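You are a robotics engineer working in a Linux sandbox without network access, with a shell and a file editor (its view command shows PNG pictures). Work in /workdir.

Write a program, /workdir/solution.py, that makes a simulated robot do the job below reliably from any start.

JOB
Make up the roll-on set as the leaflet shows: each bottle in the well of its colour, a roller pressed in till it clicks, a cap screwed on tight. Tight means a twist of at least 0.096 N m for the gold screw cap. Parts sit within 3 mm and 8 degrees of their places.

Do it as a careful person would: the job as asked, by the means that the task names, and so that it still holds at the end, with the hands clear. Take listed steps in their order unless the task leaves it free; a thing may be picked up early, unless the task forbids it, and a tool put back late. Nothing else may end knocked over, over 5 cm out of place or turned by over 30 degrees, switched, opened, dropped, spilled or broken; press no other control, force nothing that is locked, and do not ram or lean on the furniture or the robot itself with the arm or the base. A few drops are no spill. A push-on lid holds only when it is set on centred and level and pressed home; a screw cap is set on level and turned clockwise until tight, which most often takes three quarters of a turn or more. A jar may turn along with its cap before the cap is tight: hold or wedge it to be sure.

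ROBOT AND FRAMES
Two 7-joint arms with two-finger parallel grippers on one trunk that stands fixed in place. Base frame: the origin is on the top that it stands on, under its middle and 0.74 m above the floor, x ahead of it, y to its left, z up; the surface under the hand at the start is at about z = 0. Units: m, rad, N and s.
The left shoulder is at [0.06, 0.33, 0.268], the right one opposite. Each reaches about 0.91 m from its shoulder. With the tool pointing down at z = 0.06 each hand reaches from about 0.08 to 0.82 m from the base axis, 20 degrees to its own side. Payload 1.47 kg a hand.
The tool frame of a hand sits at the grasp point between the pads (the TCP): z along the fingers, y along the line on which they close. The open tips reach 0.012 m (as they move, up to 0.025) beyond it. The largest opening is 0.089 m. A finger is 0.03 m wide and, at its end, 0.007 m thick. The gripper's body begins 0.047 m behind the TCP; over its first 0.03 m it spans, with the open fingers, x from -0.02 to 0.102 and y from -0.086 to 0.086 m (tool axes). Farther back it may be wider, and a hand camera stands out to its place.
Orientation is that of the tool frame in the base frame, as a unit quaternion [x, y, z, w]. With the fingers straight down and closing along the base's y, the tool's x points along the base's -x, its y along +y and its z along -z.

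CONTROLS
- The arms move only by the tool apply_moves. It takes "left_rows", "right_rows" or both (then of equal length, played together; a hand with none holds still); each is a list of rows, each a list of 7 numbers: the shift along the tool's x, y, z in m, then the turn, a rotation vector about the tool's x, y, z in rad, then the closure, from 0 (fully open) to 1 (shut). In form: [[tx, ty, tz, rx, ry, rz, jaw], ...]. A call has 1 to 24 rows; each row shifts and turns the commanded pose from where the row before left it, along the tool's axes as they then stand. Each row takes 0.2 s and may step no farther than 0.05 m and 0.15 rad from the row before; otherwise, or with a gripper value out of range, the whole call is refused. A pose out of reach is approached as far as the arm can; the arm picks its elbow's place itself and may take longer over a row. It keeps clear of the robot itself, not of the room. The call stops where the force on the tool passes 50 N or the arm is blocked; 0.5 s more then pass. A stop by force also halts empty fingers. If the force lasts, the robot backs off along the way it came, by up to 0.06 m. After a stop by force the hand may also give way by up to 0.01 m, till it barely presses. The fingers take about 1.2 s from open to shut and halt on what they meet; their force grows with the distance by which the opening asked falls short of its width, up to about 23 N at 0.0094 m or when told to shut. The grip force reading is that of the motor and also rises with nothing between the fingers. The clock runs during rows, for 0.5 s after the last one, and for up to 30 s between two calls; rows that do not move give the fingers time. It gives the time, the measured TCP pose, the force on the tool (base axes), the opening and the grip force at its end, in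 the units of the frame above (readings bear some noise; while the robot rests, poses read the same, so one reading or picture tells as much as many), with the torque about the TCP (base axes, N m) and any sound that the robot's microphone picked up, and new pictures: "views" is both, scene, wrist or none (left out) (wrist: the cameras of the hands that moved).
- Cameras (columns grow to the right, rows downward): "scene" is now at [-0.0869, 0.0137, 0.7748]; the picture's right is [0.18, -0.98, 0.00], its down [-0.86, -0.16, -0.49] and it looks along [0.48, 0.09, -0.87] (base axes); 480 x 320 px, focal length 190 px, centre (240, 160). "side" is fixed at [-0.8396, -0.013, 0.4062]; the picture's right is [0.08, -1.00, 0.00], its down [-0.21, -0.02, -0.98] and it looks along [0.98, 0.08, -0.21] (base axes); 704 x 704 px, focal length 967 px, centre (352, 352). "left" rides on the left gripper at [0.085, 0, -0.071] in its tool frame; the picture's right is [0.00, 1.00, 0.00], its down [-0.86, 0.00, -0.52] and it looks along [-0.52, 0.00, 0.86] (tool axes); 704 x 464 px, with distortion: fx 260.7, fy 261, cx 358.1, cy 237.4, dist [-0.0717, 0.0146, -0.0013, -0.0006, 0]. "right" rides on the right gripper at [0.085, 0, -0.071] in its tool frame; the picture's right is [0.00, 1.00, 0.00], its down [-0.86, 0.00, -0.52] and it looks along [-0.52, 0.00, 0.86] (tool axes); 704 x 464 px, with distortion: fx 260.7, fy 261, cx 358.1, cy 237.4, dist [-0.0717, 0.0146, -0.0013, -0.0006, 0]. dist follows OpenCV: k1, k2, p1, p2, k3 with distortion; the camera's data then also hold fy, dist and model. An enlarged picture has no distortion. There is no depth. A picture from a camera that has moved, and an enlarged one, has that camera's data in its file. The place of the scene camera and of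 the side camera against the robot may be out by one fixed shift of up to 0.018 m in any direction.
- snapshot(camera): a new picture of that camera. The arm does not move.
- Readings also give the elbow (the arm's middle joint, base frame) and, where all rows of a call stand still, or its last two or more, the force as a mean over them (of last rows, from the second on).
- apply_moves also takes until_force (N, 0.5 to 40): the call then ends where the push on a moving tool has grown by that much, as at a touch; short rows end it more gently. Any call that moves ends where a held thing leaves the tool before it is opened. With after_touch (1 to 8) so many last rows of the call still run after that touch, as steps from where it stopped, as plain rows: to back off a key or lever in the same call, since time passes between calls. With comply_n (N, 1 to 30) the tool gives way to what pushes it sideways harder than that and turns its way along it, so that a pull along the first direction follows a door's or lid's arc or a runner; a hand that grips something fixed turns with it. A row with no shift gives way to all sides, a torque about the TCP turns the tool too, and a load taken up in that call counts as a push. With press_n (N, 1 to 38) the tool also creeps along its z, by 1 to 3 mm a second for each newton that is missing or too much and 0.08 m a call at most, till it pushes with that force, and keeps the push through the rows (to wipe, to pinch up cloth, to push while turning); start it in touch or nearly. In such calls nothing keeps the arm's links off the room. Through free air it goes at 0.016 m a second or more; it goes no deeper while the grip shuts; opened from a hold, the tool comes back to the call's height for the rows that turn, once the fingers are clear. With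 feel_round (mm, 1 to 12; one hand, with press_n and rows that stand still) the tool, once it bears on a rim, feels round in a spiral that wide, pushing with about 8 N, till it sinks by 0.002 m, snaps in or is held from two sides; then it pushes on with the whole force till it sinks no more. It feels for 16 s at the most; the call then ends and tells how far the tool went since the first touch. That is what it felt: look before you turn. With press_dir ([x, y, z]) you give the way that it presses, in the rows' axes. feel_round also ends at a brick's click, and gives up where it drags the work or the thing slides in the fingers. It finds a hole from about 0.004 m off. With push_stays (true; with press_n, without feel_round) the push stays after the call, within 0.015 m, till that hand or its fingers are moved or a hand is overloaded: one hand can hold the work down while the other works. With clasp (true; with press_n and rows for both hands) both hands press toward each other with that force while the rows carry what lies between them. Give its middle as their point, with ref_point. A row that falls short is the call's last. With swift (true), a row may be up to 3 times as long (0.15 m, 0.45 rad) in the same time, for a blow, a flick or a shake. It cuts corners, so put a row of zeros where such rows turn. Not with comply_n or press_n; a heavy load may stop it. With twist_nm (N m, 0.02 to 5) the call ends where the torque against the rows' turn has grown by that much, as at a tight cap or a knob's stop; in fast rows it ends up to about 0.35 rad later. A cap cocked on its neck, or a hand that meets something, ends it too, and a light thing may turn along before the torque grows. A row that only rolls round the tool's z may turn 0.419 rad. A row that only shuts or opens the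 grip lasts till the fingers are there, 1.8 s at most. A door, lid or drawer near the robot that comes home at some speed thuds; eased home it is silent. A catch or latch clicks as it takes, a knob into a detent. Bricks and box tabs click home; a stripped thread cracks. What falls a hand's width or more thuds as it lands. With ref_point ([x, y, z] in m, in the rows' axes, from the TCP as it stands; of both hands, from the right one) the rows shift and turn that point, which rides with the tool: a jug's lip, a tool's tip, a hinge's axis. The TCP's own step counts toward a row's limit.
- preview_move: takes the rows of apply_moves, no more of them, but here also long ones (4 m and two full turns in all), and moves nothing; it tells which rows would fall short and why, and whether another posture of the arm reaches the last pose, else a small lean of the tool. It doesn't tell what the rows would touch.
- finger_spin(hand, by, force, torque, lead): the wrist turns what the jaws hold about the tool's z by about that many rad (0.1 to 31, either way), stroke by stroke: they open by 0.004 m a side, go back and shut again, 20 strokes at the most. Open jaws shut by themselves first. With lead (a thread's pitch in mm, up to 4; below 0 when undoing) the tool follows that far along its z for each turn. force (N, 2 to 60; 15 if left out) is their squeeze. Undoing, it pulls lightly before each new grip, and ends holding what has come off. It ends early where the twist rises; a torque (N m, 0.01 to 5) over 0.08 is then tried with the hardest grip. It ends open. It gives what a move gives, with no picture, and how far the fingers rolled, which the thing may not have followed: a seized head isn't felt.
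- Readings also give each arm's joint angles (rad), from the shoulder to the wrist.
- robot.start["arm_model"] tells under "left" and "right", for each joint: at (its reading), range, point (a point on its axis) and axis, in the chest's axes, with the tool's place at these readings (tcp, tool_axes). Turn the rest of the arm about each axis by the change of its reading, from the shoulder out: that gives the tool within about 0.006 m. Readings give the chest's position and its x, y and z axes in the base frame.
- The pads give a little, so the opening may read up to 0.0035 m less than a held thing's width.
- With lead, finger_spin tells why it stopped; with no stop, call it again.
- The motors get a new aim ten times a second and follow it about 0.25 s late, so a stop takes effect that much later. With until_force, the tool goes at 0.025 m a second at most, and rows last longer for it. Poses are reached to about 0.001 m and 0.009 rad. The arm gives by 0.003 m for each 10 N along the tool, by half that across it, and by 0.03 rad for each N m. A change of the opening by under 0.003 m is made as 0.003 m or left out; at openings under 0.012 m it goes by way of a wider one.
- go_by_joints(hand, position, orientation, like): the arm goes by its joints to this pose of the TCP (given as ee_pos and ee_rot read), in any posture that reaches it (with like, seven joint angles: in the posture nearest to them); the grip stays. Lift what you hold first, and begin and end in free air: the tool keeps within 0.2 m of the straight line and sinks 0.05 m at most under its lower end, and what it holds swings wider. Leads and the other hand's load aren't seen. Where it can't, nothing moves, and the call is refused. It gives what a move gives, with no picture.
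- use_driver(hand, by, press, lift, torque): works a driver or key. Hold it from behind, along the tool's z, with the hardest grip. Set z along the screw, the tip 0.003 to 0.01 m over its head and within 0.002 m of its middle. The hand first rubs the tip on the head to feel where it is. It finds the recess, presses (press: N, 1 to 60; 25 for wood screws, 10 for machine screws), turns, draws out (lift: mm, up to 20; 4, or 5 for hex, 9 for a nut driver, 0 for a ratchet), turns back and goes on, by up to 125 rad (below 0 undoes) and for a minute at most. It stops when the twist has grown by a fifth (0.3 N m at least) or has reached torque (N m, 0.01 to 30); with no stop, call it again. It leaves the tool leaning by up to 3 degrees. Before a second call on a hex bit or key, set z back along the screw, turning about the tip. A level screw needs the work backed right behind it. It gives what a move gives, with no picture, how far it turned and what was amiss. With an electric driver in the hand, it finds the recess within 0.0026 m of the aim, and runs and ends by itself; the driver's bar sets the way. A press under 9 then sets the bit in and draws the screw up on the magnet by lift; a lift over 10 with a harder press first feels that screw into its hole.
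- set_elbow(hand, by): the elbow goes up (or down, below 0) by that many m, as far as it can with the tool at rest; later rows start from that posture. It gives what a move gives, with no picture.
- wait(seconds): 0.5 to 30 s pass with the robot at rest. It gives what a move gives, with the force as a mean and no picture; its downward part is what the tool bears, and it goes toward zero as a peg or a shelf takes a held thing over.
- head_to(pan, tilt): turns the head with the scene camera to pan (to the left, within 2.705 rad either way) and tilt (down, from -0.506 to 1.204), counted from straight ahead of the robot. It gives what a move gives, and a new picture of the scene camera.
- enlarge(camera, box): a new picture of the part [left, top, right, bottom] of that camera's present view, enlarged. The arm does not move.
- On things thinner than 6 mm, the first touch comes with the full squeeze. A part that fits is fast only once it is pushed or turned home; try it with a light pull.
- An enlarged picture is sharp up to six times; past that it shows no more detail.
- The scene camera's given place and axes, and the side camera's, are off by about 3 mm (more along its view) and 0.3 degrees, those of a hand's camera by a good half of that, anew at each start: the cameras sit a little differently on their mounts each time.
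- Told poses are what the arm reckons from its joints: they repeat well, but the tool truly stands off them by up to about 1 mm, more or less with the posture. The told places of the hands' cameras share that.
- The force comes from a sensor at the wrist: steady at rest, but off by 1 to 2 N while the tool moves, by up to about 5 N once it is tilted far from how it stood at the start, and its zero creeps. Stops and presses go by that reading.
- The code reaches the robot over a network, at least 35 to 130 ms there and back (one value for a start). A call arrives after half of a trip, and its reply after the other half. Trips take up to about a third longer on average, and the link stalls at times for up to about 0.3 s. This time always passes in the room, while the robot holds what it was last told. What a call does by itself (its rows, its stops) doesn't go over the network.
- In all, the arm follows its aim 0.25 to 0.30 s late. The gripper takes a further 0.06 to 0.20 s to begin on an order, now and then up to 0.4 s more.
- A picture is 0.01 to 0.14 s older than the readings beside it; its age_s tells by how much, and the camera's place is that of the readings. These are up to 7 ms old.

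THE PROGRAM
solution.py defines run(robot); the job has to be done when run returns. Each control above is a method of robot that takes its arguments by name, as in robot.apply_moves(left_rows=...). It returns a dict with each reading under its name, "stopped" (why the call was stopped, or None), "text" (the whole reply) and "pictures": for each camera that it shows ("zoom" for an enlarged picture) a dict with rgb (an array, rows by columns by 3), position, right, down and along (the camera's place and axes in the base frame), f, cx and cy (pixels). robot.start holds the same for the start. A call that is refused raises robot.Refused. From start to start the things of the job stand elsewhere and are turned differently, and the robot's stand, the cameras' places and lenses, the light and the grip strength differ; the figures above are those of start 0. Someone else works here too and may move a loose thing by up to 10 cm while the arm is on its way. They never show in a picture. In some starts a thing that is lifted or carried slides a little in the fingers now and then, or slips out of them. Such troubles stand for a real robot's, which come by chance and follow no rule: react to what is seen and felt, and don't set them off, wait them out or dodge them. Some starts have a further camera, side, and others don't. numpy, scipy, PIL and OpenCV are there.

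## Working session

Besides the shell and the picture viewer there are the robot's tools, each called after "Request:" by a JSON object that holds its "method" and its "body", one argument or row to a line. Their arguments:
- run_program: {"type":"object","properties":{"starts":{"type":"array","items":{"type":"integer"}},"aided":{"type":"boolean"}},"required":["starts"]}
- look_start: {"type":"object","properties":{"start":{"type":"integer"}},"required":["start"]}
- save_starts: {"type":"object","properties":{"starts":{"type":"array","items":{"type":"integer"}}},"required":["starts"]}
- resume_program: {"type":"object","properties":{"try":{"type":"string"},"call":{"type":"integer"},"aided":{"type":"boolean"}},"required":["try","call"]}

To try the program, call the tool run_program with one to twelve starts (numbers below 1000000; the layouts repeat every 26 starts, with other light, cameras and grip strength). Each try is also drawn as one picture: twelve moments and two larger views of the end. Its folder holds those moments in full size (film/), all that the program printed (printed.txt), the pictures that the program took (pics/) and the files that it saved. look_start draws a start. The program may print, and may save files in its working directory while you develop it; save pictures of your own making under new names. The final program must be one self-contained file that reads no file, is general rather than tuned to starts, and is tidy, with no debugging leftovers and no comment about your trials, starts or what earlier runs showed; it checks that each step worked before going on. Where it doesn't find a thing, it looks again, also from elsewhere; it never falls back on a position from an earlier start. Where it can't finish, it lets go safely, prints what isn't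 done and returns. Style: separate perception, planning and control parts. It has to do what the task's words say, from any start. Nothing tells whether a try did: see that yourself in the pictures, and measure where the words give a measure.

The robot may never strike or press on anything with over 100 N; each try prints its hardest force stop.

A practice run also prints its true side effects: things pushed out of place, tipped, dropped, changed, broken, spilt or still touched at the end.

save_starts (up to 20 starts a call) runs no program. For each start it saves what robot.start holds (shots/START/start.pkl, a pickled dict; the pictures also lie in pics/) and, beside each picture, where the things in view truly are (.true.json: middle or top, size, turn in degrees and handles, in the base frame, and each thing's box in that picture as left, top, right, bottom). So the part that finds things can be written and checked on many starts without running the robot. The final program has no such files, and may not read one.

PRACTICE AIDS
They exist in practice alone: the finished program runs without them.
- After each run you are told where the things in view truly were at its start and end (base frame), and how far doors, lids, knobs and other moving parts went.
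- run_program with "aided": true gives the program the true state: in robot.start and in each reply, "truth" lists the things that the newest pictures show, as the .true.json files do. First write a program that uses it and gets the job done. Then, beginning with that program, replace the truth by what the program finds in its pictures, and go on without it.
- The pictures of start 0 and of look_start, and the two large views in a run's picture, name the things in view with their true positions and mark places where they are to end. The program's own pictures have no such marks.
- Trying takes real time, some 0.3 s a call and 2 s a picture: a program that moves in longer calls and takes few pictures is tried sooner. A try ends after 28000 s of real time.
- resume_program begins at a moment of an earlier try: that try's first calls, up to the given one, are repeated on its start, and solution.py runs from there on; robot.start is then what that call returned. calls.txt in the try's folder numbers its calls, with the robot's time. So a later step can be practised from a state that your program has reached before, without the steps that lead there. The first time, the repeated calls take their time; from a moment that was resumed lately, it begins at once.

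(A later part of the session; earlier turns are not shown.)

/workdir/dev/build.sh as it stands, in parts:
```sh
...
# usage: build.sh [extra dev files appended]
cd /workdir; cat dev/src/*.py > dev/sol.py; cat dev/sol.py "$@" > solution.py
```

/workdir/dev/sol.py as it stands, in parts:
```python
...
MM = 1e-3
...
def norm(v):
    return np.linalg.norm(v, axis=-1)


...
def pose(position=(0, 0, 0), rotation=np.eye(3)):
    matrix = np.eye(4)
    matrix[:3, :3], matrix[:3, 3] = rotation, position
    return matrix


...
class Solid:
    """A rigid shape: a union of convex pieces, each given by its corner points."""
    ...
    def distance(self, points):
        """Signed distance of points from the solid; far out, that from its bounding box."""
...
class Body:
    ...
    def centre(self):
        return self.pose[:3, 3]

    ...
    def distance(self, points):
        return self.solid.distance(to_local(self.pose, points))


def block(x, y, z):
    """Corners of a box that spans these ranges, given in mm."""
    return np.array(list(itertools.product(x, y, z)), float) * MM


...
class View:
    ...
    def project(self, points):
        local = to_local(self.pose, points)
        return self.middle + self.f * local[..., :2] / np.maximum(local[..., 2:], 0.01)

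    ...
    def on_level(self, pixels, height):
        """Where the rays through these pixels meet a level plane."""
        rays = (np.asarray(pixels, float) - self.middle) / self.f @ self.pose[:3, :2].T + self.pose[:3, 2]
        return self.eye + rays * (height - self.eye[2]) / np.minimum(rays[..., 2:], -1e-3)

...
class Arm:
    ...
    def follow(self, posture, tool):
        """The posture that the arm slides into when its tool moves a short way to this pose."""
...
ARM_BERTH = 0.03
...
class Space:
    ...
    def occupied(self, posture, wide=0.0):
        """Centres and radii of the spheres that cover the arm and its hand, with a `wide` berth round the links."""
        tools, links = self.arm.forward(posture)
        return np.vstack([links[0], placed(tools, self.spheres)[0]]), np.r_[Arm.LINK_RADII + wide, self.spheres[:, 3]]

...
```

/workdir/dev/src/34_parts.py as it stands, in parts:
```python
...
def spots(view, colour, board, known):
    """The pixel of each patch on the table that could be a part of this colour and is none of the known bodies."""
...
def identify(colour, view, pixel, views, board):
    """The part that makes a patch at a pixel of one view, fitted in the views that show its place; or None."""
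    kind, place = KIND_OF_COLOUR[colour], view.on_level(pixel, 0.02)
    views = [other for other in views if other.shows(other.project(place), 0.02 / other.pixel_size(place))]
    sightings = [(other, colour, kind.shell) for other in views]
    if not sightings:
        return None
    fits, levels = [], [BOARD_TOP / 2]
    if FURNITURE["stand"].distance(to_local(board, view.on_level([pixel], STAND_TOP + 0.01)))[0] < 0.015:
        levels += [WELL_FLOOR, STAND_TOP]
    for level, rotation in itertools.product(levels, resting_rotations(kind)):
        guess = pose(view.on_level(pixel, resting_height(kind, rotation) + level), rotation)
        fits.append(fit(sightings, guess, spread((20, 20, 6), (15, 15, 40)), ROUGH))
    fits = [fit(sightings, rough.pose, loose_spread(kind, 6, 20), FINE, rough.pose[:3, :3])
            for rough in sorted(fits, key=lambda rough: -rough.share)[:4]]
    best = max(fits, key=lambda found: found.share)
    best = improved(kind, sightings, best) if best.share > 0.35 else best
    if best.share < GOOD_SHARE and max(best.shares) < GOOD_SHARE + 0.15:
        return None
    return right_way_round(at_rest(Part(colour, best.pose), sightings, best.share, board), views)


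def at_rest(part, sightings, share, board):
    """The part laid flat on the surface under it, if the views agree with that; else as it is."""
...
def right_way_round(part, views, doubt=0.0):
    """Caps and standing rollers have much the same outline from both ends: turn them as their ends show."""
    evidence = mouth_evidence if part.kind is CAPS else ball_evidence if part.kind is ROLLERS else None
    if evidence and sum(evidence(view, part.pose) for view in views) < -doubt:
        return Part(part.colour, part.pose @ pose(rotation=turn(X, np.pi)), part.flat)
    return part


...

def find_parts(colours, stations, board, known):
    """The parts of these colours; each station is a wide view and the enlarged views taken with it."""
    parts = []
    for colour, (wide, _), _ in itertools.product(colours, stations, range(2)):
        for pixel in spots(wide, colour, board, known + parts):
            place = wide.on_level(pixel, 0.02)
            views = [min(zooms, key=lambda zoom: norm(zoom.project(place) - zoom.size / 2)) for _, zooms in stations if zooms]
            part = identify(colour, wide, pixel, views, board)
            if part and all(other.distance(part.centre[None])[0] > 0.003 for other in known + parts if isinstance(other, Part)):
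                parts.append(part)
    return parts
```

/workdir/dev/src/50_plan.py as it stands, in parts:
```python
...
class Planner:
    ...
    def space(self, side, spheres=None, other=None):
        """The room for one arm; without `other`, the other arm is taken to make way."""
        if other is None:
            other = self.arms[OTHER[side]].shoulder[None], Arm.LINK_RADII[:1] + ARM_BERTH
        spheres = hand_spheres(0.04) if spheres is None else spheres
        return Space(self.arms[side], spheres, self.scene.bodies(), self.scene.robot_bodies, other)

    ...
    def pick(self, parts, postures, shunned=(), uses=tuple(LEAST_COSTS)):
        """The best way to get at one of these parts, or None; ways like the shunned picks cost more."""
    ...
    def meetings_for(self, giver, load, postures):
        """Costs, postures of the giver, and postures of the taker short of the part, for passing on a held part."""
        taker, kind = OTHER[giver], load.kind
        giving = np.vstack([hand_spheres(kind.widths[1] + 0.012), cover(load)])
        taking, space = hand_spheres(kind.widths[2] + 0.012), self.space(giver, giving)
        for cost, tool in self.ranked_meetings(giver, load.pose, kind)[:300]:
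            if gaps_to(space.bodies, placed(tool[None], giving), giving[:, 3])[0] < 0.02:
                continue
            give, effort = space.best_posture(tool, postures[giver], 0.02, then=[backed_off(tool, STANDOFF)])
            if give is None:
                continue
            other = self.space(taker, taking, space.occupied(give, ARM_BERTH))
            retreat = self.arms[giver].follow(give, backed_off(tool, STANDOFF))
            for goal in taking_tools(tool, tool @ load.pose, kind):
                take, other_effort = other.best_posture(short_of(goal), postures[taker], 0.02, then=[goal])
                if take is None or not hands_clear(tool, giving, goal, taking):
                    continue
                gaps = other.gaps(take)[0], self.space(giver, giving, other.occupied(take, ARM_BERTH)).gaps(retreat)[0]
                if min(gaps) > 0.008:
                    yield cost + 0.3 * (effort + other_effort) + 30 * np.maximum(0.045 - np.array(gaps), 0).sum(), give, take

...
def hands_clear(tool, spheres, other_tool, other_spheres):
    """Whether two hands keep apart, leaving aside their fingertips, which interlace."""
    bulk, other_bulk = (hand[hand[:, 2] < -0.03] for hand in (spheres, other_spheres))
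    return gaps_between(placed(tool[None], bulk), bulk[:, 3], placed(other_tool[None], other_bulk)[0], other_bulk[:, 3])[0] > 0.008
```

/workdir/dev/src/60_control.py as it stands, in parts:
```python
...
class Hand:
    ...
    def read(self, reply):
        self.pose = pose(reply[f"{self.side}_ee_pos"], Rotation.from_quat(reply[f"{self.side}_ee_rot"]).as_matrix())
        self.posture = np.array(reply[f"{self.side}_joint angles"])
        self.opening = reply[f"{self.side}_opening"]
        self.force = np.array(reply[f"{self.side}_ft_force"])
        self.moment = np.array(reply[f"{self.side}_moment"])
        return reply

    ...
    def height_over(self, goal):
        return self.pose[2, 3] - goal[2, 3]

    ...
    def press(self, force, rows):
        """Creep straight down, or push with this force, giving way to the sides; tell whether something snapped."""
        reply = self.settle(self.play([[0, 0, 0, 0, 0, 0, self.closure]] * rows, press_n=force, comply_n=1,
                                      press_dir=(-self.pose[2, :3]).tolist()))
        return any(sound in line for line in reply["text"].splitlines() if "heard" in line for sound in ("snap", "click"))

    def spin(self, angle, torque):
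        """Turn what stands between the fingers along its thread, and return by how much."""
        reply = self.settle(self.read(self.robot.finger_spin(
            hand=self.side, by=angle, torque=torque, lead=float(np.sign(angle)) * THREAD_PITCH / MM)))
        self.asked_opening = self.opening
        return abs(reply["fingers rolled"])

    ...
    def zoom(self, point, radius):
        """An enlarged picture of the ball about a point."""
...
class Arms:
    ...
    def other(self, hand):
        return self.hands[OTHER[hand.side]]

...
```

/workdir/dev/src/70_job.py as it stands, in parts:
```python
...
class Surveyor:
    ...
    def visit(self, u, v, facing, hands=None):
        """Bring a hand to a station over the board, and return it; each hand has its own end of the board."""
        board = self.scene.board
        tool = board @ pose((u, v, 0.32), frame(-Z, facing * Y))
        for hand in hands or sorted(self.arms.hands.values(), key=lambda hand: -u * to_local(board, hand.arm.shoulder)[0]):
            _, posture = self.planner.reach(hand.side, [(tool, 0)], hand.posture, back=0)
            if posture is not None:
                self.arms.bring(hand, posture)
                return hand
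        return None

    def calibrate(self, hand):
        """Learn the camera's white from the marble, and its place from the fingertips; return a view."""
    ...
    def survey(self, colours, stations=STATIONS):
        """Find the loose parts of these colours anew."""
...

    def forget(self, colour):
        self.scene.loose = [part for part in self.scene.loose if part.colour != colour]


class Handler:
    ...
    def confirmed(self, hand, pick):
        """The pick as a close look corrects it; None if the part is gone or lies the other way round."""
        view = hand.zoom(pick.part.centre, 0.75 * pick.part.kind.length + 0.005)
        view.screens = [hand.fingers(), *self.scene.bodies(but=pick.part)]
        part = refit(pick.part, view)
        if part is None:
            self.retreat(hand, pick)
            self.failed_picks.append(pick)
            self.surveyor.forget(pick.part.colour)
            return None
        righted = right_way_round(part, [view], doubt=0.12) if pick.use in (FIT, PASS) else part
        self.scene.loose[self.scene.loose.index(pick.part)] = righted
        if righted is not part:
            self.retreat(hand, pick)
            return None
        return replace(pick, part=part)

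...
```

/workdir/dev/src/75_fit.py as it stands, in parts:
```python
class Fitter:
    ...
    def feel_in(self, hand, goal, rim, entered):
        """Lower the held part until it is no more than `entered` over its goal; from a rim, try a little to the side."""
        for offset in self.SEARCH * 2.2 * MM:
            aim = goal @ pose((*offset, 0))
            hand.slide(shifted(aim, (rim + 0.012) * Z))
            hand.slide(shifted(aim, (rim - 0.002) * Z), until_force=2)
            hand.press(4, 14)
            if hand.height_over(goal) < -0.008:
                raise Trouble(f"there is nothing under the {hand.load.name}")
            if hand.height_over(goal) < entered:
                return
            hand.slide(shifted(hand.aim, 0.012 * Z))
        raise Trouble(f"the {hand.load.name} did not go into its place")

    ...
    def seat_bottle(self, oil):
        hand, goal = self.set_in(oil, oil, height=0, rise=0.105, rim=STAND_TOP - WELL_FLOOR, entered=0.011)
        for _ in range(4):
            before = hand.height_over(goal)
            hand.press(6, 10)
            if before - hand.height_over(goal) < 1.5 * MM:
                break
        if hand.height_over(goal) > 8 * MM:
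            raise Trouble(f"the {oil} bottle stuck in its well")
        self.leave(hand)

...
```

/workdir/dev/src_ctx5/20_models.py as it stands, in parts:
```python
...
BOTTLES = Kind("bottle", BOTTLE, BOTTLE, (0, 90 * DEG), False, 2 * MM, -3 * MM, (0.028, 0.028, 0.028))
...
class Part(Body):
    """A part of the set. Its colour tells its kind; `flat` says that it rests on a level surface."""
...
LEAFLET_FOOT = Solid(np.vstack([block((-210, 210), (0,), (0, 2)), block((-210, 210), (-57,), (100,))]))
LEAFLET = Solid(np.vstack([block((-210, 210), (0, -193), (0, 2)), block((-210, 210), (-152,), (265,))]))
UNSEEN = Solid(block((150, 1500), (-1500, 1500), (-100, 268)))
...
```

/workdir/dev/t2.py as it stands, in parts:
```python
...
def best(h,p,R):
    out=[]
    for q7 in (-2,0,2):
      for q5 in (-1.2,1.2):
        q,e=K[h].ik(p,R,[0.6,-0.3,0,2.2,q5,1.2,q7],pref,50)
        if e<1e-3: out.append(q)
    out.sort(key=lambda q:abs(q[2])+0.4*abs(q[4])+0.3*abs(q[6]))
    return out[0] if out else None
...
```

View /tmp/m.png

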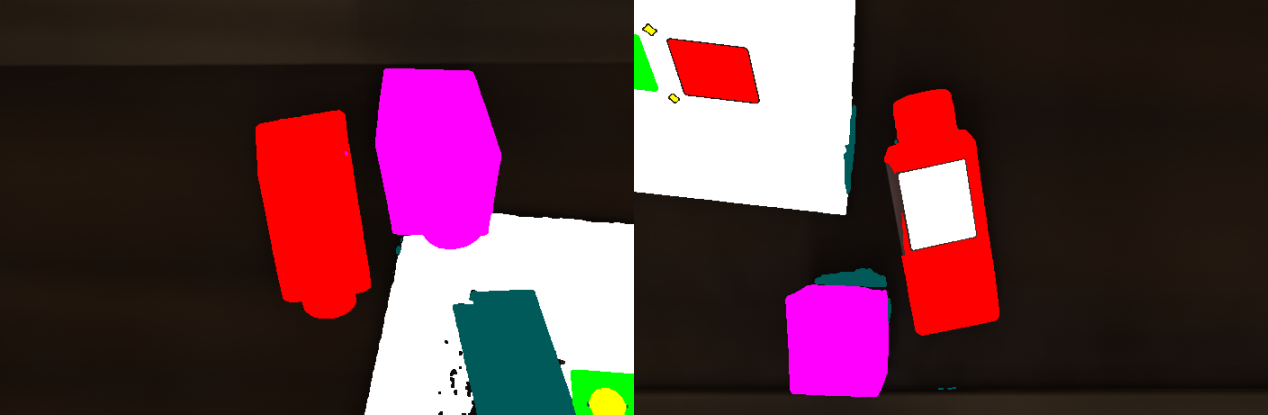

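```bash
cd /workdir; for a in "36 91" "40 220" "41 300" "41 456"; do set -- $a; echo "== $1 $2"; grep -v -E "refused|checkpoint" runs/038_start$1/events.txt | awk -F'[# ]' -v n=$2 '$2>=n-14 && $2<=n' | grep -v -E "press |surveyed" | cut -c1-170 | tail -4; awk -v n=$2 '$1>=n-3 && $1<n' runs/038_start$1/trace.txt | cut -c1-260; grep -E " pick " runs/038_start$1/events.txt | awk -F'[# ]' -v n=$2 '$2>n' | head -2 | cut -c1-150; done
```

```text
== 36 91
#83 t96 r204 STEP seat_bottle green
#83 t96 r204  pick green bottle left pass [0.237 0.221 0.014] tilt 90 flat 1 cost 1.5 open 40 pitch 90 lean 0 back 0.08 
#91 t106 r217   MISSED 0.0401
#91 t106 r217 SETBACK the left hand missed the green bottle ['attempt', 'seat_bottle', 'set_in', 'fetch', 'take_up']
88 101.8 apply_moves left {'left_rows': [0.0, -0.0, 0.05, 0.0, 0.0, 0.0, 3, 0.55], 'until_force': 4} -> [0.2504, 0.2092, 0.0311] [0.75, -0.389, -0.281, 3.101, -0.258, 0.426, 0.052] [0.3, -0.3, 0.1] 0.0401 
89 103.2 apply_moves left {'left_rows': [0.0, 0.0, 0.0, 0.0, 0.0, 0.0, 1, 1.0]} -> [0.2505, 0.2092, 0.0312] [0.75, -0.391, -0.281, 3.101, -0.258, 0.426, 0.051] [0.0, -0.2, 0.1] 0.0 
90 104.8 apply_moves left {'left_rows': [0.0, 0.0, 0.0, 0.0, 0.0, 0.0, 1, 0.55]} -> [0.2505, 0.2092, 0.0311] [0.75, -0.391, -0.281, 3.101, -0.258, 0.426, 0.051] [0.2, -0.1, 0.2] 0.0401 
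#142 t135 r284  pick green bottle right pass [0.281 0.259 0.014] tilt 90 flat 1 cost 1.3 open 40 pitch 90 lean 0 back 0.08 
#170 t186 r356  pick blue bottle left fit [0.529 0.316 0.042] tilt 0 flat 1 cost 0.2 open 40 pitch 0 lean 0 back 0.08 
== 40 220
#209 t304 r504 STEP press_roller blue
#209 t304 r504  pick pale roller right pass [ 0.109 -0.086  0.018] tilt 101 flat 1 cost 4.1 open 22 pitch 90 lean 18 back 0.08 
#220 t321 r522   MISSED 0.022
#220 t321 r522 SETBACK the right hand missed the pale roller ['attempt', 'press_roller', 'set_in', 'fetch', 'take_up']
217 317.2 apply_moves right {'right_rows': [0.0, 0.0, 0.05, 0.0, 0.0, 0.0, 2, 0.75], 'until_force': 4} -> [0.0942, -0.0837, 0.0405] [0.604, -0.173, 0.321, 2.979, -1.876, -0.278, 0.248] [-0.1, -0.3, 0.8] 0.022 
218 318.5 apply_moves right {'right_rows': [0.0, 0.0, 0.0, 0.0, 0.0, 0.0, 1, 1.0]} -> [0.0942, -0.0837, 0.0407] [0.604, -0.173, 0.319, 2.979, -1.874, -0.278, 0.246] [-0.1, -0.3, 0.8] 0.0 
219 319.7 apply_moves right {'right_rows': [0.0, 0.0, 0.0, 0.0, 0.0, 0.0, 1, 0.75]} -> [0.0942, -0.0837, 0.0407] [0.606, -0.173, 0.319, 2.979, -1.874, -0.278, 0.244] [-0.1, -0.3, 0.8] 0.022 
#253 t350 r572  pick pale roller right pass [ 0.175 -0.103  0.018] tilt 100 flat 1 cost 1.9 open 27 pitch 90 lean 10 back 0.08 
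#286 t404 r669  pick pale roller left shift [0.48  0.262 0.018] tilt 100 flat 1 cost 4.3 open 30 pitch 105 lean 5 back 0.08 
== 41 300
#291 t431 r690 STEP press_roller blue
#291 t431 r690  pick pale roller right pass [0.196 0.045 0.009] tilt 100 flat 1 cost 2.9 open 22 pitch 90 lean 18 back 0.08 
#300 t446 r705   MISSED 0.0221
#300 t446 r705 SETBACK the right hand missed the pale roller ['attempt', 'press_roller', 'set_in', 'fetch', 'take_up']
297 442.0 apply_moves right {'right_rows': [-0.0, -0.0, 0.05, 0.0, 0.0, 0.0, 3, 0.75], 'until_force': 4} -> [0.1794, 0.046, 0.032] [1.241, 0.319, 0.019, 2.224, 0.003, 0.915, -2.168] [-0.2, 0.1, 1.2] 0.0216 
298 443.4 apply_moves right {'right_rows': [0.0, 0.0, 0.0, 0.0, 0.0, 0.0, 1, 1.0]} -> [0.1795, 0.046, 0.0321] [1.241, 0.319, 0.019, 2.224, 0.003, 0.915, -2.168] [-0.1, 0.0, 1.3] 0.0 
299 444.6 apply_moves right {'right_rows': [0.0, 0.0, 0.0, 0.0, 0.0, 0.0, 1, 0.75]} -> [0.1795, 0.046, 0.032] [1.241, 0.319, 0.019, 2.224, 0.003, 0.913, -2.168] [-0.2, 0.1, 1.3] 0.0221 
#334 t468 r753  pick pale roller left shift [0.265 0.115 0.009] tilt 100 flat 1 cost 5.5 open 30 pitch 105 lean 5 back 0.08 
#367 t510 r824  pick pale roller right pass [0.262 0.201 0.009] tilt 100 flat 1 cost 1.3 open 27 pitch 90 lean 10 back 0.08 
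== 41 456
#449 t640 r1008  pick pale roller right pass [ 0.328 -0.08   0.009] tilt 100 flat 1 cost 2.8 open 22 pitch 90 lean 18 back 0.08 
#454 t649 r1017   apply_moves: stopped in row 3 (right hand): FORCE 
#456 t652 r1020   MISSED 0.0221
#456 t652 r1020 SETBACK the right hand missed the pale roller ['attempt', 'press_roller', 'set_in', 'fetch', 'take_up']
453 646.5 apply_moves right {'right_rows': [0.0004, 0.0005, 0.0302, -0.0019, -0.0031, 0.0099, 2, 0.75]} -> [0.3309, -0.0606, 0.0796] [0.904, 0.012, 0.007, 2.513, -0.49, 0.714, 1.131] [0.1, -0.4, 0.8] 0.0221 
454 649.3 apply_moves right {'right_rows': [-0.0, 0.0, 0.05, 0.0, 0.0, 0.0, 3, 0.75], 'until_force': 4} -> [0.3418, -0.0713, 0.035] [0.873, 0.138, -0.024, 2.527, -0.599, 0.576, 1.201] [0.2, -0.4, 0.5] 0.0221 stopped in row 3 (right hand): the force on the tool
455 650.1 apply_moves right {'right_rows': [0.0, 0.0, 0.0, 0.0, 0.0, 0.0, 1, 0.75]} -> [0.3417, -0.071, 0.0351] [0.873, 0.138, -0.024, 2.527, -0.599, 0.576, 1.201] [0.3, -0.4, 0.6] 0.0221 
#487 t678 r1073  pick pale roller left pass [ 0.328 -0.08   0.009] tilt 100 flat 1 cost 3.0 open 22 pitch 90 lean 18 back 0.08 
#522 t740 r1165  pick gold cap left pass [0.539 0.386 0.013] tilt 90 flat 1 cost 1.3 open 38 pitch 90 lean 0 back 0.08 
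```

```bash
cd /workdir; cp -r dev/src dev/src_ctx7a; python3 - <<'E'
def sub(p,a,b):
    p='dev/src/'+p; s=open(p).read(); assert s.count(a)==1,(p,a,s.count(a)); open(p,'w').write(s.replace(a,b))
sub('20_models.py','LEAFLET = Solid(np.vstack([block((-210, 210), (0, -193), (0, 2)), block((-210, 210), (-152,), (265,))]))',
 'LEAFLET = Solid(np.vstack([block((-210, 210), (4, -193), (0, 2)), block((-210, 210), (-148, -152), (265,))]))')
sub('50_plan.py','''                if take is None or not hands_clear(tool, giving, goal, taking):
                    continue
                gaps = other.gaps(take)[0], self.space(giver, giving, other.occupied(take, ARM_BERTH)).gaps(retreat)[0]
''','''                if take is None or not hands_clear(tool, giving, goal, taking):
                    continue
                gaps = (other.gaps(take)[0], self.space(giver, giving, other.occupied(take, ARM_BERTH)).gaps(retreat)[0],
                        self.space(taker, taking).gaps(self.arms[taker].follow(take, goal), sliding=True)[0] - 0.008)
''')
sub('60_control.py','''    def spin(self, angle, torque):''','''    def sink(self, force, floor=-np.inf):
        """Push straight down until the tool sinks no more or is under the height `floor`."""
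        for _ in range(4):
            before = self.pose[2, 3]
            self.press(force, 14)
            if self.pose[2, 3] < floor or before - self.pose[2, 3] < 1.5 * MM:
                return

    def spin(self, angle, torque):''')
sub('75_fit.py','            hand.press(4, 14)\n','            hand.sink(4, floor=goal[2, 3] + entered)\n')
sub('75_fit.py','''        for _ in range(4):
            before = hand.height_over(goal)
            hand.press(6, 10)
            if before - hand.height_over(goal) < 1.5 * MM:
                break
''','        hand.sink(6)\n')
sub('34_parts.py','''    """The part that makes a patch at a pixel of one view, fitted in the views that show its place; or None."""''',
 '''    """The part that makes a patch at a pixel of one view, and how well it fits the views that show its place."""''')
sub('34_parts.py','''    if not sightings:
        return None
''','''    if not sightings:
        return None, 0
''')
sub('34_parts.py','''        return None
    return right_way_round(at_rest(Part(colour, best.pose), sightings, best.share, board), views)
''','''        return None, 0
    return right_way_round(at_rest(Part(colour, best.pose), sightings, best.share, board), views), best.share
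''')
s=open('dev/src/34_parts.py').read(); old=s[s.index('def find_parts'):]
sub('34_parts.py',old,'''def clash(part, other):
    """Whether two findings cannot both be true: they share a place, or are bottles of one colour."""
    return other.distance(part.centre[None])[0] < 0.003 or part.kind is BOTTLES and part.colour == other.colour


def find_parts(colours, stations, board, known):
    """The parts of these colours; each station is a wide view and the enlarged views taken with it."""
    shares = {}
    for colour, (wide, _), _ in itertools.product(colours, stations, range(2)):
        for pixel in spots(wide, colour, board, known + list(shares)):
            place = wide.on_level(pixel, 0.02)
            views = [min(zooms, key=lambda zoom: norm(zoom.project(place) - zoom.size / 2)) for _, zooms in stations if zooms]
            part, share = identify(colour, wide, pixel, views, board)
            rivals = [other for other in known + list(shares) if part and isinstance(other, Part) and clash(part, other)]
            if part and all(other.colour == colour and shares.get(other, 1) < share for other in rivals):
                shares = {other: its_share for other, its_share in shares.items() if other not in rivals} | {part: share}
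    return list(shares)


''')
sub('70_job.py','''    def forget(self, colour):''','''    def look_again(self, missing):
        """Look for a part that a close view did not show; if it then seems to be there after all, from more places."""
        self.survey([missing.colour])
        if any(norm(part.centre - missing.centre) < 0.005 for part in self.scene.loose):
            self.survey([missing.colour], self.STATIONS + self.SPARE_STATIONS)

    def forget(self, colour):''')
sub('70_job.py','''            self.surveyor.forget(pick.part.colour)
            return None
''','''            self.surveyor.look_again(pick.part)
            return None
''')
E
dev/build.sh dev/log.py dev/full.py; cd dev; export OMP_NUM_THREADS=1 OPENBLAS_NUM_THREADS=1; python3 t38.py 038_start46 105 115 red; cat t23.py; cat t24.py
```

```text
[ 0.294 -0.168  0.014] 90 [0.57 0.54]
from data import *
from t16 import truecol
import time,multiprocessing
cv2.setNumThreads(1)
def one(n):
    T,S=survey(n); B,L=true_frames(T); t0=time.time()
    wide=[e for e in S if e['kind']=='wide']
    cams={e['side']:Camera(white_of(view(e['file']),B)) for e in wide[:2]}
    for e in S:
        if e['kind']=='fingers': cams[e['side']].offset=camera_offset(view(e['file'],cams[e['side']]),e['thing'])[0]
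    st=[]
    for e in S:
        if e['kind']=='wide': st.append((view(e['file'],cams[e['side']]),[]))
        elif e['kind']=='zoom': st[-1][1].append(view(e['file'],cams[e['side']]))
    V=[w for w,_ in st]
    board,wells=find_stand(V[0]); board=refine_stand(V,board,wells).pose; lf=find_leaflet(V,board)
    pan=pickle.load(open(f'/workdir/shots/{n}/start.pkl','rb'))['head pan, tilt'][0]
    known=[Body('w',well_frame(o),shifted(board,STAND_TOP*Z)) for o in wells.values()]+[lf,Body('mast',MAST,pose(rotation=turn(Z,pan)))]+[Body('f',ARM_FOOT,pose((0.06,s*0.33,0))) for s in (-1,1)]
    parts=find_parts(list(KIND_OF_COLOUR),st,board,known); out=[]; rec=[]; keep=list(parts)
    for t in T:
        c=truecol(t)
        if not c: continue
        cand=[p for p in parts if p.colour==c and norm(p.centre-t['centre'])<0.012]
        if not cand: out.append('%d MISSING %s %s'%(n,t['name'],t['centre'])); continue
        p=cand[0]; parts.remove(p); e=(p.centre-t['centre'])*1e3; tilt=angle_between(p.axis,Z)/DEG
        rec.append((c,e,tilt-t['tilt']))
        if norm(e)>3 or abs(tilt-t['tilt'])>3 or not p.flat: out.append('%d  %s %s %s tilt %.0f/%d %s'%(n,c,t['centre'],e.round(1),tilt,t['tilt'],p.flat))
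    for p in parts: out.append('%d EXTRA %s %s'%(n,p.name,p.centre.round(3)))
    return out,rec,dict(board=board,wells=wells,leaflet=lf.pose,pan=pan,parts=[(p.colour,p.pose,p.flat) for p in keep],t=time.time()-t0)
if __name__=='__main__':
    R=[];W=[]
    for out,rec,w in multiprocessing.Pool(2).imap(one,[int(a) for a in sys.argv[1:]] or range(26)): out and print('\n'.join(out)); R+=rec; W.append(w)
    if len(W)==26: pickle.dump(W,open('worlds.pkl','wb'))
    for k in (BOTTLES,ROLLERS,CAPS):
        r=[x for x in R if KIND_OF_COLOUR[x[0]] is k]; E=np.array([x[1] for x in r]); print(k.name,len(r),E.mean(0),E.std(0),'tilt',np.std([x[2] for x in r]).round(1))
    print(max(w['t'] for w in W))
from data import *
import time,multiprocessing
W=pickle.load(open('worlds.pkl','rb'))
def world(n):
    w=W[n]; st=pickle.load(open(f'/workdir/shots/{n}/start.pkl','rb'))
    arms={s:Arm(st['arm_model'][s],np.array(st['chest position'])) for s in OTHER}
    sc=Scene(arms.values(),w['pan']); sc.board,sc.wells=w['board'],w['wells']; sc.leaflet=Body('leaflet',LEAFLET,w['leaflet'])
    sc.loose=[Part(*p) for p in w['parts']]
    return sc,Planner(arms,sc)
def one(n):
    sc,P=world(n); out=[]; parks={s:list(P.parks(s)) for s in OTHER}; post={s:parks[s][0] for s in OTHER}; line='%2d parks %s '%(n,[len(p) for p in parks.values()]); tm=0
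    for col in list(OIL_COLOURS)+['pale']*4+['gold']*4:
        parts=[p for p in sc.loose if p.colour==col]
        if not parts: continue
        t0=time.time(); pk=P.pick(parts,post); tm=max(tm,time.time()-t0)
        if pk is None: out.append('   NONE %s %s'%(col,[(p.centre.round(3).tolist(),round(angle_between(p.axis,Z)/DEG)) for p in parts])); sc.loose.remove(parts[0]); continue
        g=pk; pitch=angle_between(g.hold[:3,2],-Z)/DEG; load=Part(col,inverse(g.hold))
        line+=' %s%s%.1f'%(pk.side[0],{PUSH:'U'}.get(g.use,g.use[0].upper())+('+' if pk.back>HOVER else ''),pk.cost)
        if (g.use==SHIFT and pk.cost>5.3) or g.use!=SHIFT and pk.cost>4: out.append('   %s %s at %s tilt %.0f pitch %.0f lean %.0f width %.0f open %.0f cost %.1f x%+.0f %s'%(g.use,col,pk.part.centre.round(3),angle_between(pk.part.axis,Z)/DEG,pitch,angle_between(pk.tool[:3,2],-Z)/DEG,g.width*1e3,pk.opening*1e3,pk.cost,load.axis[0],pk.shove.round(3)[:2] if pk.use==PUSH else ''))
        if g.use==PASS and 0:
            t0=time.time(); m=next(P.meetings_for(pk.side,load,{**post,pk.side:pk.posture}),None); m=m and m[1:]; tm=max(tm,time.time()-t0)
            if m is None: out.append('   NO MEETING %s %s pitch %.0f x %+.1f'%(col,pk.side,pitch,load.axis[0]))
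            elif len(sys.argv)>1: out.append('   meet %s %s %s %s'%(pk.side,P.arms[pk.side].tool(m[0])[:3,3].round(2),m[0].round(1),m[1].round(1)))
        sc.loose.remove(pk.part)
        if col in OIL_COLOURS: sc.stacks[col]=1
    return [line+' t%.1f'%tm]+out
if __name__=='__main__':
    for out in multiprocessing.Pool(2).imap(one,[int(a) for a in sys.argv[1:]] or range(26)): print('\n'.join(out))
```

```bash
cd /workdir/dev; export OMP_NUM_THREADS=1 OPENBLAS_NUM_THREADS=1; time python3 t23.py 2>&1 | grep -v -E "^[0-9]+  " | cut -c1-200; time python3 t24.py 2>&1 | grep -E "parks|NONE" | cut -c1-140
```

```text
bottle 104 [ 0.092  -0.1927  0.0653] [0.8191 0.7731 0.1975] tilt 0.2
roller 102 [ 0.0952 -0.0996  0.1849] [0.862  0.7613 0.6745] tilt 0.5
cap 104 [ 0.2942 -0.1468 -0.0297] [0.8934 0.8894 0.5453] tilt 0.6
7.664269924163818
 0 parks [7, 2]  rP1.7 rF0.3 lF0.4 rP1.5 lP1.7 lP1.9 lS5.6 lU7.5 lP1.3 lP1.4 lP1.5 rP+2.2 t10.2
 1 parks [7, 2]  rF0.2 rF0.2 lF0.3 lF0.3 lP1.4 rS4.7 rS5.7 lU7.8 lP1.4 lP1.8 rP3.5 rS5.6 t3.8
 2 parks [7, 2]  rF0.4 lS5.6 lF0.3 rF0.3 lP1.5 lP1.7 lP1.7 lS5.3 rP1.4 lP1.8 rP3.4 rS5.4 t2.9
 3 parks [7, 2]  rF0.2 rF0.4 lP2.0 rP1.7 rP2.5 rP3.0 rS4.6 lU7.7 lP1.2 lP1.6 lP3.1 lS5.3 t2.8
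 4 parks [7, 2]  rF0.2 rF0.2 lP1.4 lF0.3 rP1.3 lP1.6 lP2.4 rP3.1 lP1.7 lP1.9 lP2.3 lP2.4 t1.3
 5 parks [7, 4]  rP1.3 lP4.7 lF0.3 lP1.3 lP2.0 lP3.6 lS5.5 rU7.3 lP1.2 lP1.4 rP1.6 rP3.6 t7.2
 6 parks [7, 2]  lP1.3 rF0.4 lP1.3 rP1.5 lF0.4 lP1.4 lP2.7 rP4.5 lF0.4 lP1.3 lP1.5 lS5.0 t2.9
 7 parks [7, 2]  rF0.2 lP4.6 lP1.8 rP1.4 lP1.4 lP1.5 lP1.7 rP2.0 lP1.4 lP1.4 lP1.4 rP+2.3 t0.3
 8 parks [7, 4]  lP1.3 lP1.6 lP1.3 lF0.5 lP1.4 lP1.5 lP1.5 lP3.0 lP1.3 lP1.5 lP1.8 rS4.8 t2.2
 9 parks [7, 2]  rF0.3 rP3.8 lS5.1 lP1.3 rP1.4 lP1.6 rP2.6 lS5.2 lP1.6 lP2.6 rS4.5 rS6.8 t2.4
10 parks [7, 2]  rP2.2 rP1.9 lF0.2 lF0.2 lP1.6 lP1.7 lP3.5 rP4.5 lP1.4 lP1.9 lP2.6 rS5.0 t1.4
11 parks [7, 2]  lF0.3 rF0.2 rP1.8 rS6.1 lF0.4 rP1.5 lP1.6 lP3.8 lP1.3 lP1.4 lP3.0 lS5.0 t2.9
12 parks [7, 4]  rF0.3 lP1.7 lP2.0 rP1.3 lP1.5 lP1.9 lP2.5 rU7.3 lP1.3 lP1.5 rP3.7 rS5.3 t4.8
13 parks [7, 2]  lP2.0 rF0.3 lP1.5 lF0.2 rP1.8 lP1.9 lP3.6 rU8.1 rP1.3 rP2.4 lP2.5 lP3.3 t7.3
14 parks [7, 2]  lP1.6 rF0.2 lF0.3 lF0.3 rP1.5 rP2.0 rP4.1 lS4.5 lP1.3 lP2.2 rP3.6 rS4.9 t4.1
15 parks [7, 4]  rS4.3 lS+6.8 lP1.7 rS4.4 lP1.9 lP1.9 rP2.9 lU11.0 lP1.2 lP1.9 rP2.2 rU9.5 t22.7
16 parks [7, 2]  lP1.7 lF0.5 lP1.7 rP1.6 rP1.3 rP1.3 lP1.4 lP3.0 lP1.4 lP2.0 lP2.5 t0.7
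   NONE gold [([0.058, 0.018, 0.013], 90)]
17 parks [7, 2]  rF0.2 lP2.4 lP2.0 lF1.0 lP1.5 lP1.7 lP2.9 rP3.7 lP1.6 lP2.1 lP2.9 rS6.3 t1.6
18 parks [7, 2]  rP1.3 rP2.8 lF0.3 lP1.4 rP1.3 rP1.7 rP2.8 lS4.5 lP1.3 lP2.0 rP+2.3 rP3.4 t0.5
19 parks [7, 4]  rF0.3 rF0.3 lP1.8 lP1.3 lP1.3 lP1.6 lP2.0 rS5.3 lP1.3 rP1.6 lP1.8 lS4.4 t1.9
20 parks [7, 4]  lS6.4 lS+5.4 lF0.2 rF0.3 rF0.5 lP1.3 lP1.4 rU+8.2 lP1.2 lP2.1 rP3.7 rS6.1 t7.7
21 parks [7, 2]  rF0.2 lP+3.3 lF0.3 rP2.0 lP1.6 lP1.9 rU9.2 rU10.5 lP1.5 lP1.5 lF+2.2 lP2.6 t9.2
22 parks [7, 2]  rP1.9 rP2.0 lP1.8 rP1.8 rP1.4 lP1.9 lS4.8 lS4.8 lP1.7 lP1.9 lP3.3 rS4.5 t2.3
23 parks [7, 2]  rP1.7 rP2.5 lP1.7 lF0.3 lP1.4 lP1.8 lP1.8 lP1.7 rP1.9 lP2.0 lP3.0 t0.7
24 parks [7, 2]  rP1.6 rP+4.8 lP1.7 rF0.5 lP1.3 rP1.9 rP2.0 lP1.3 lP1.3 lP1.6 lP1.8 t2.3
25 parks [7, 2]  rP1.3 lF0.3 lF0.3 lP1.3 lP1.4 lP1.5 lP2.3 lS5.3 lP1.5 lS4.4 rP2.4 lS5.2 t4.7
real	1m28.611s
user	2m42.455s
sys	0m9.101s

real	1m46.692s
user	3m17.459s
sys	0m2.634s
```

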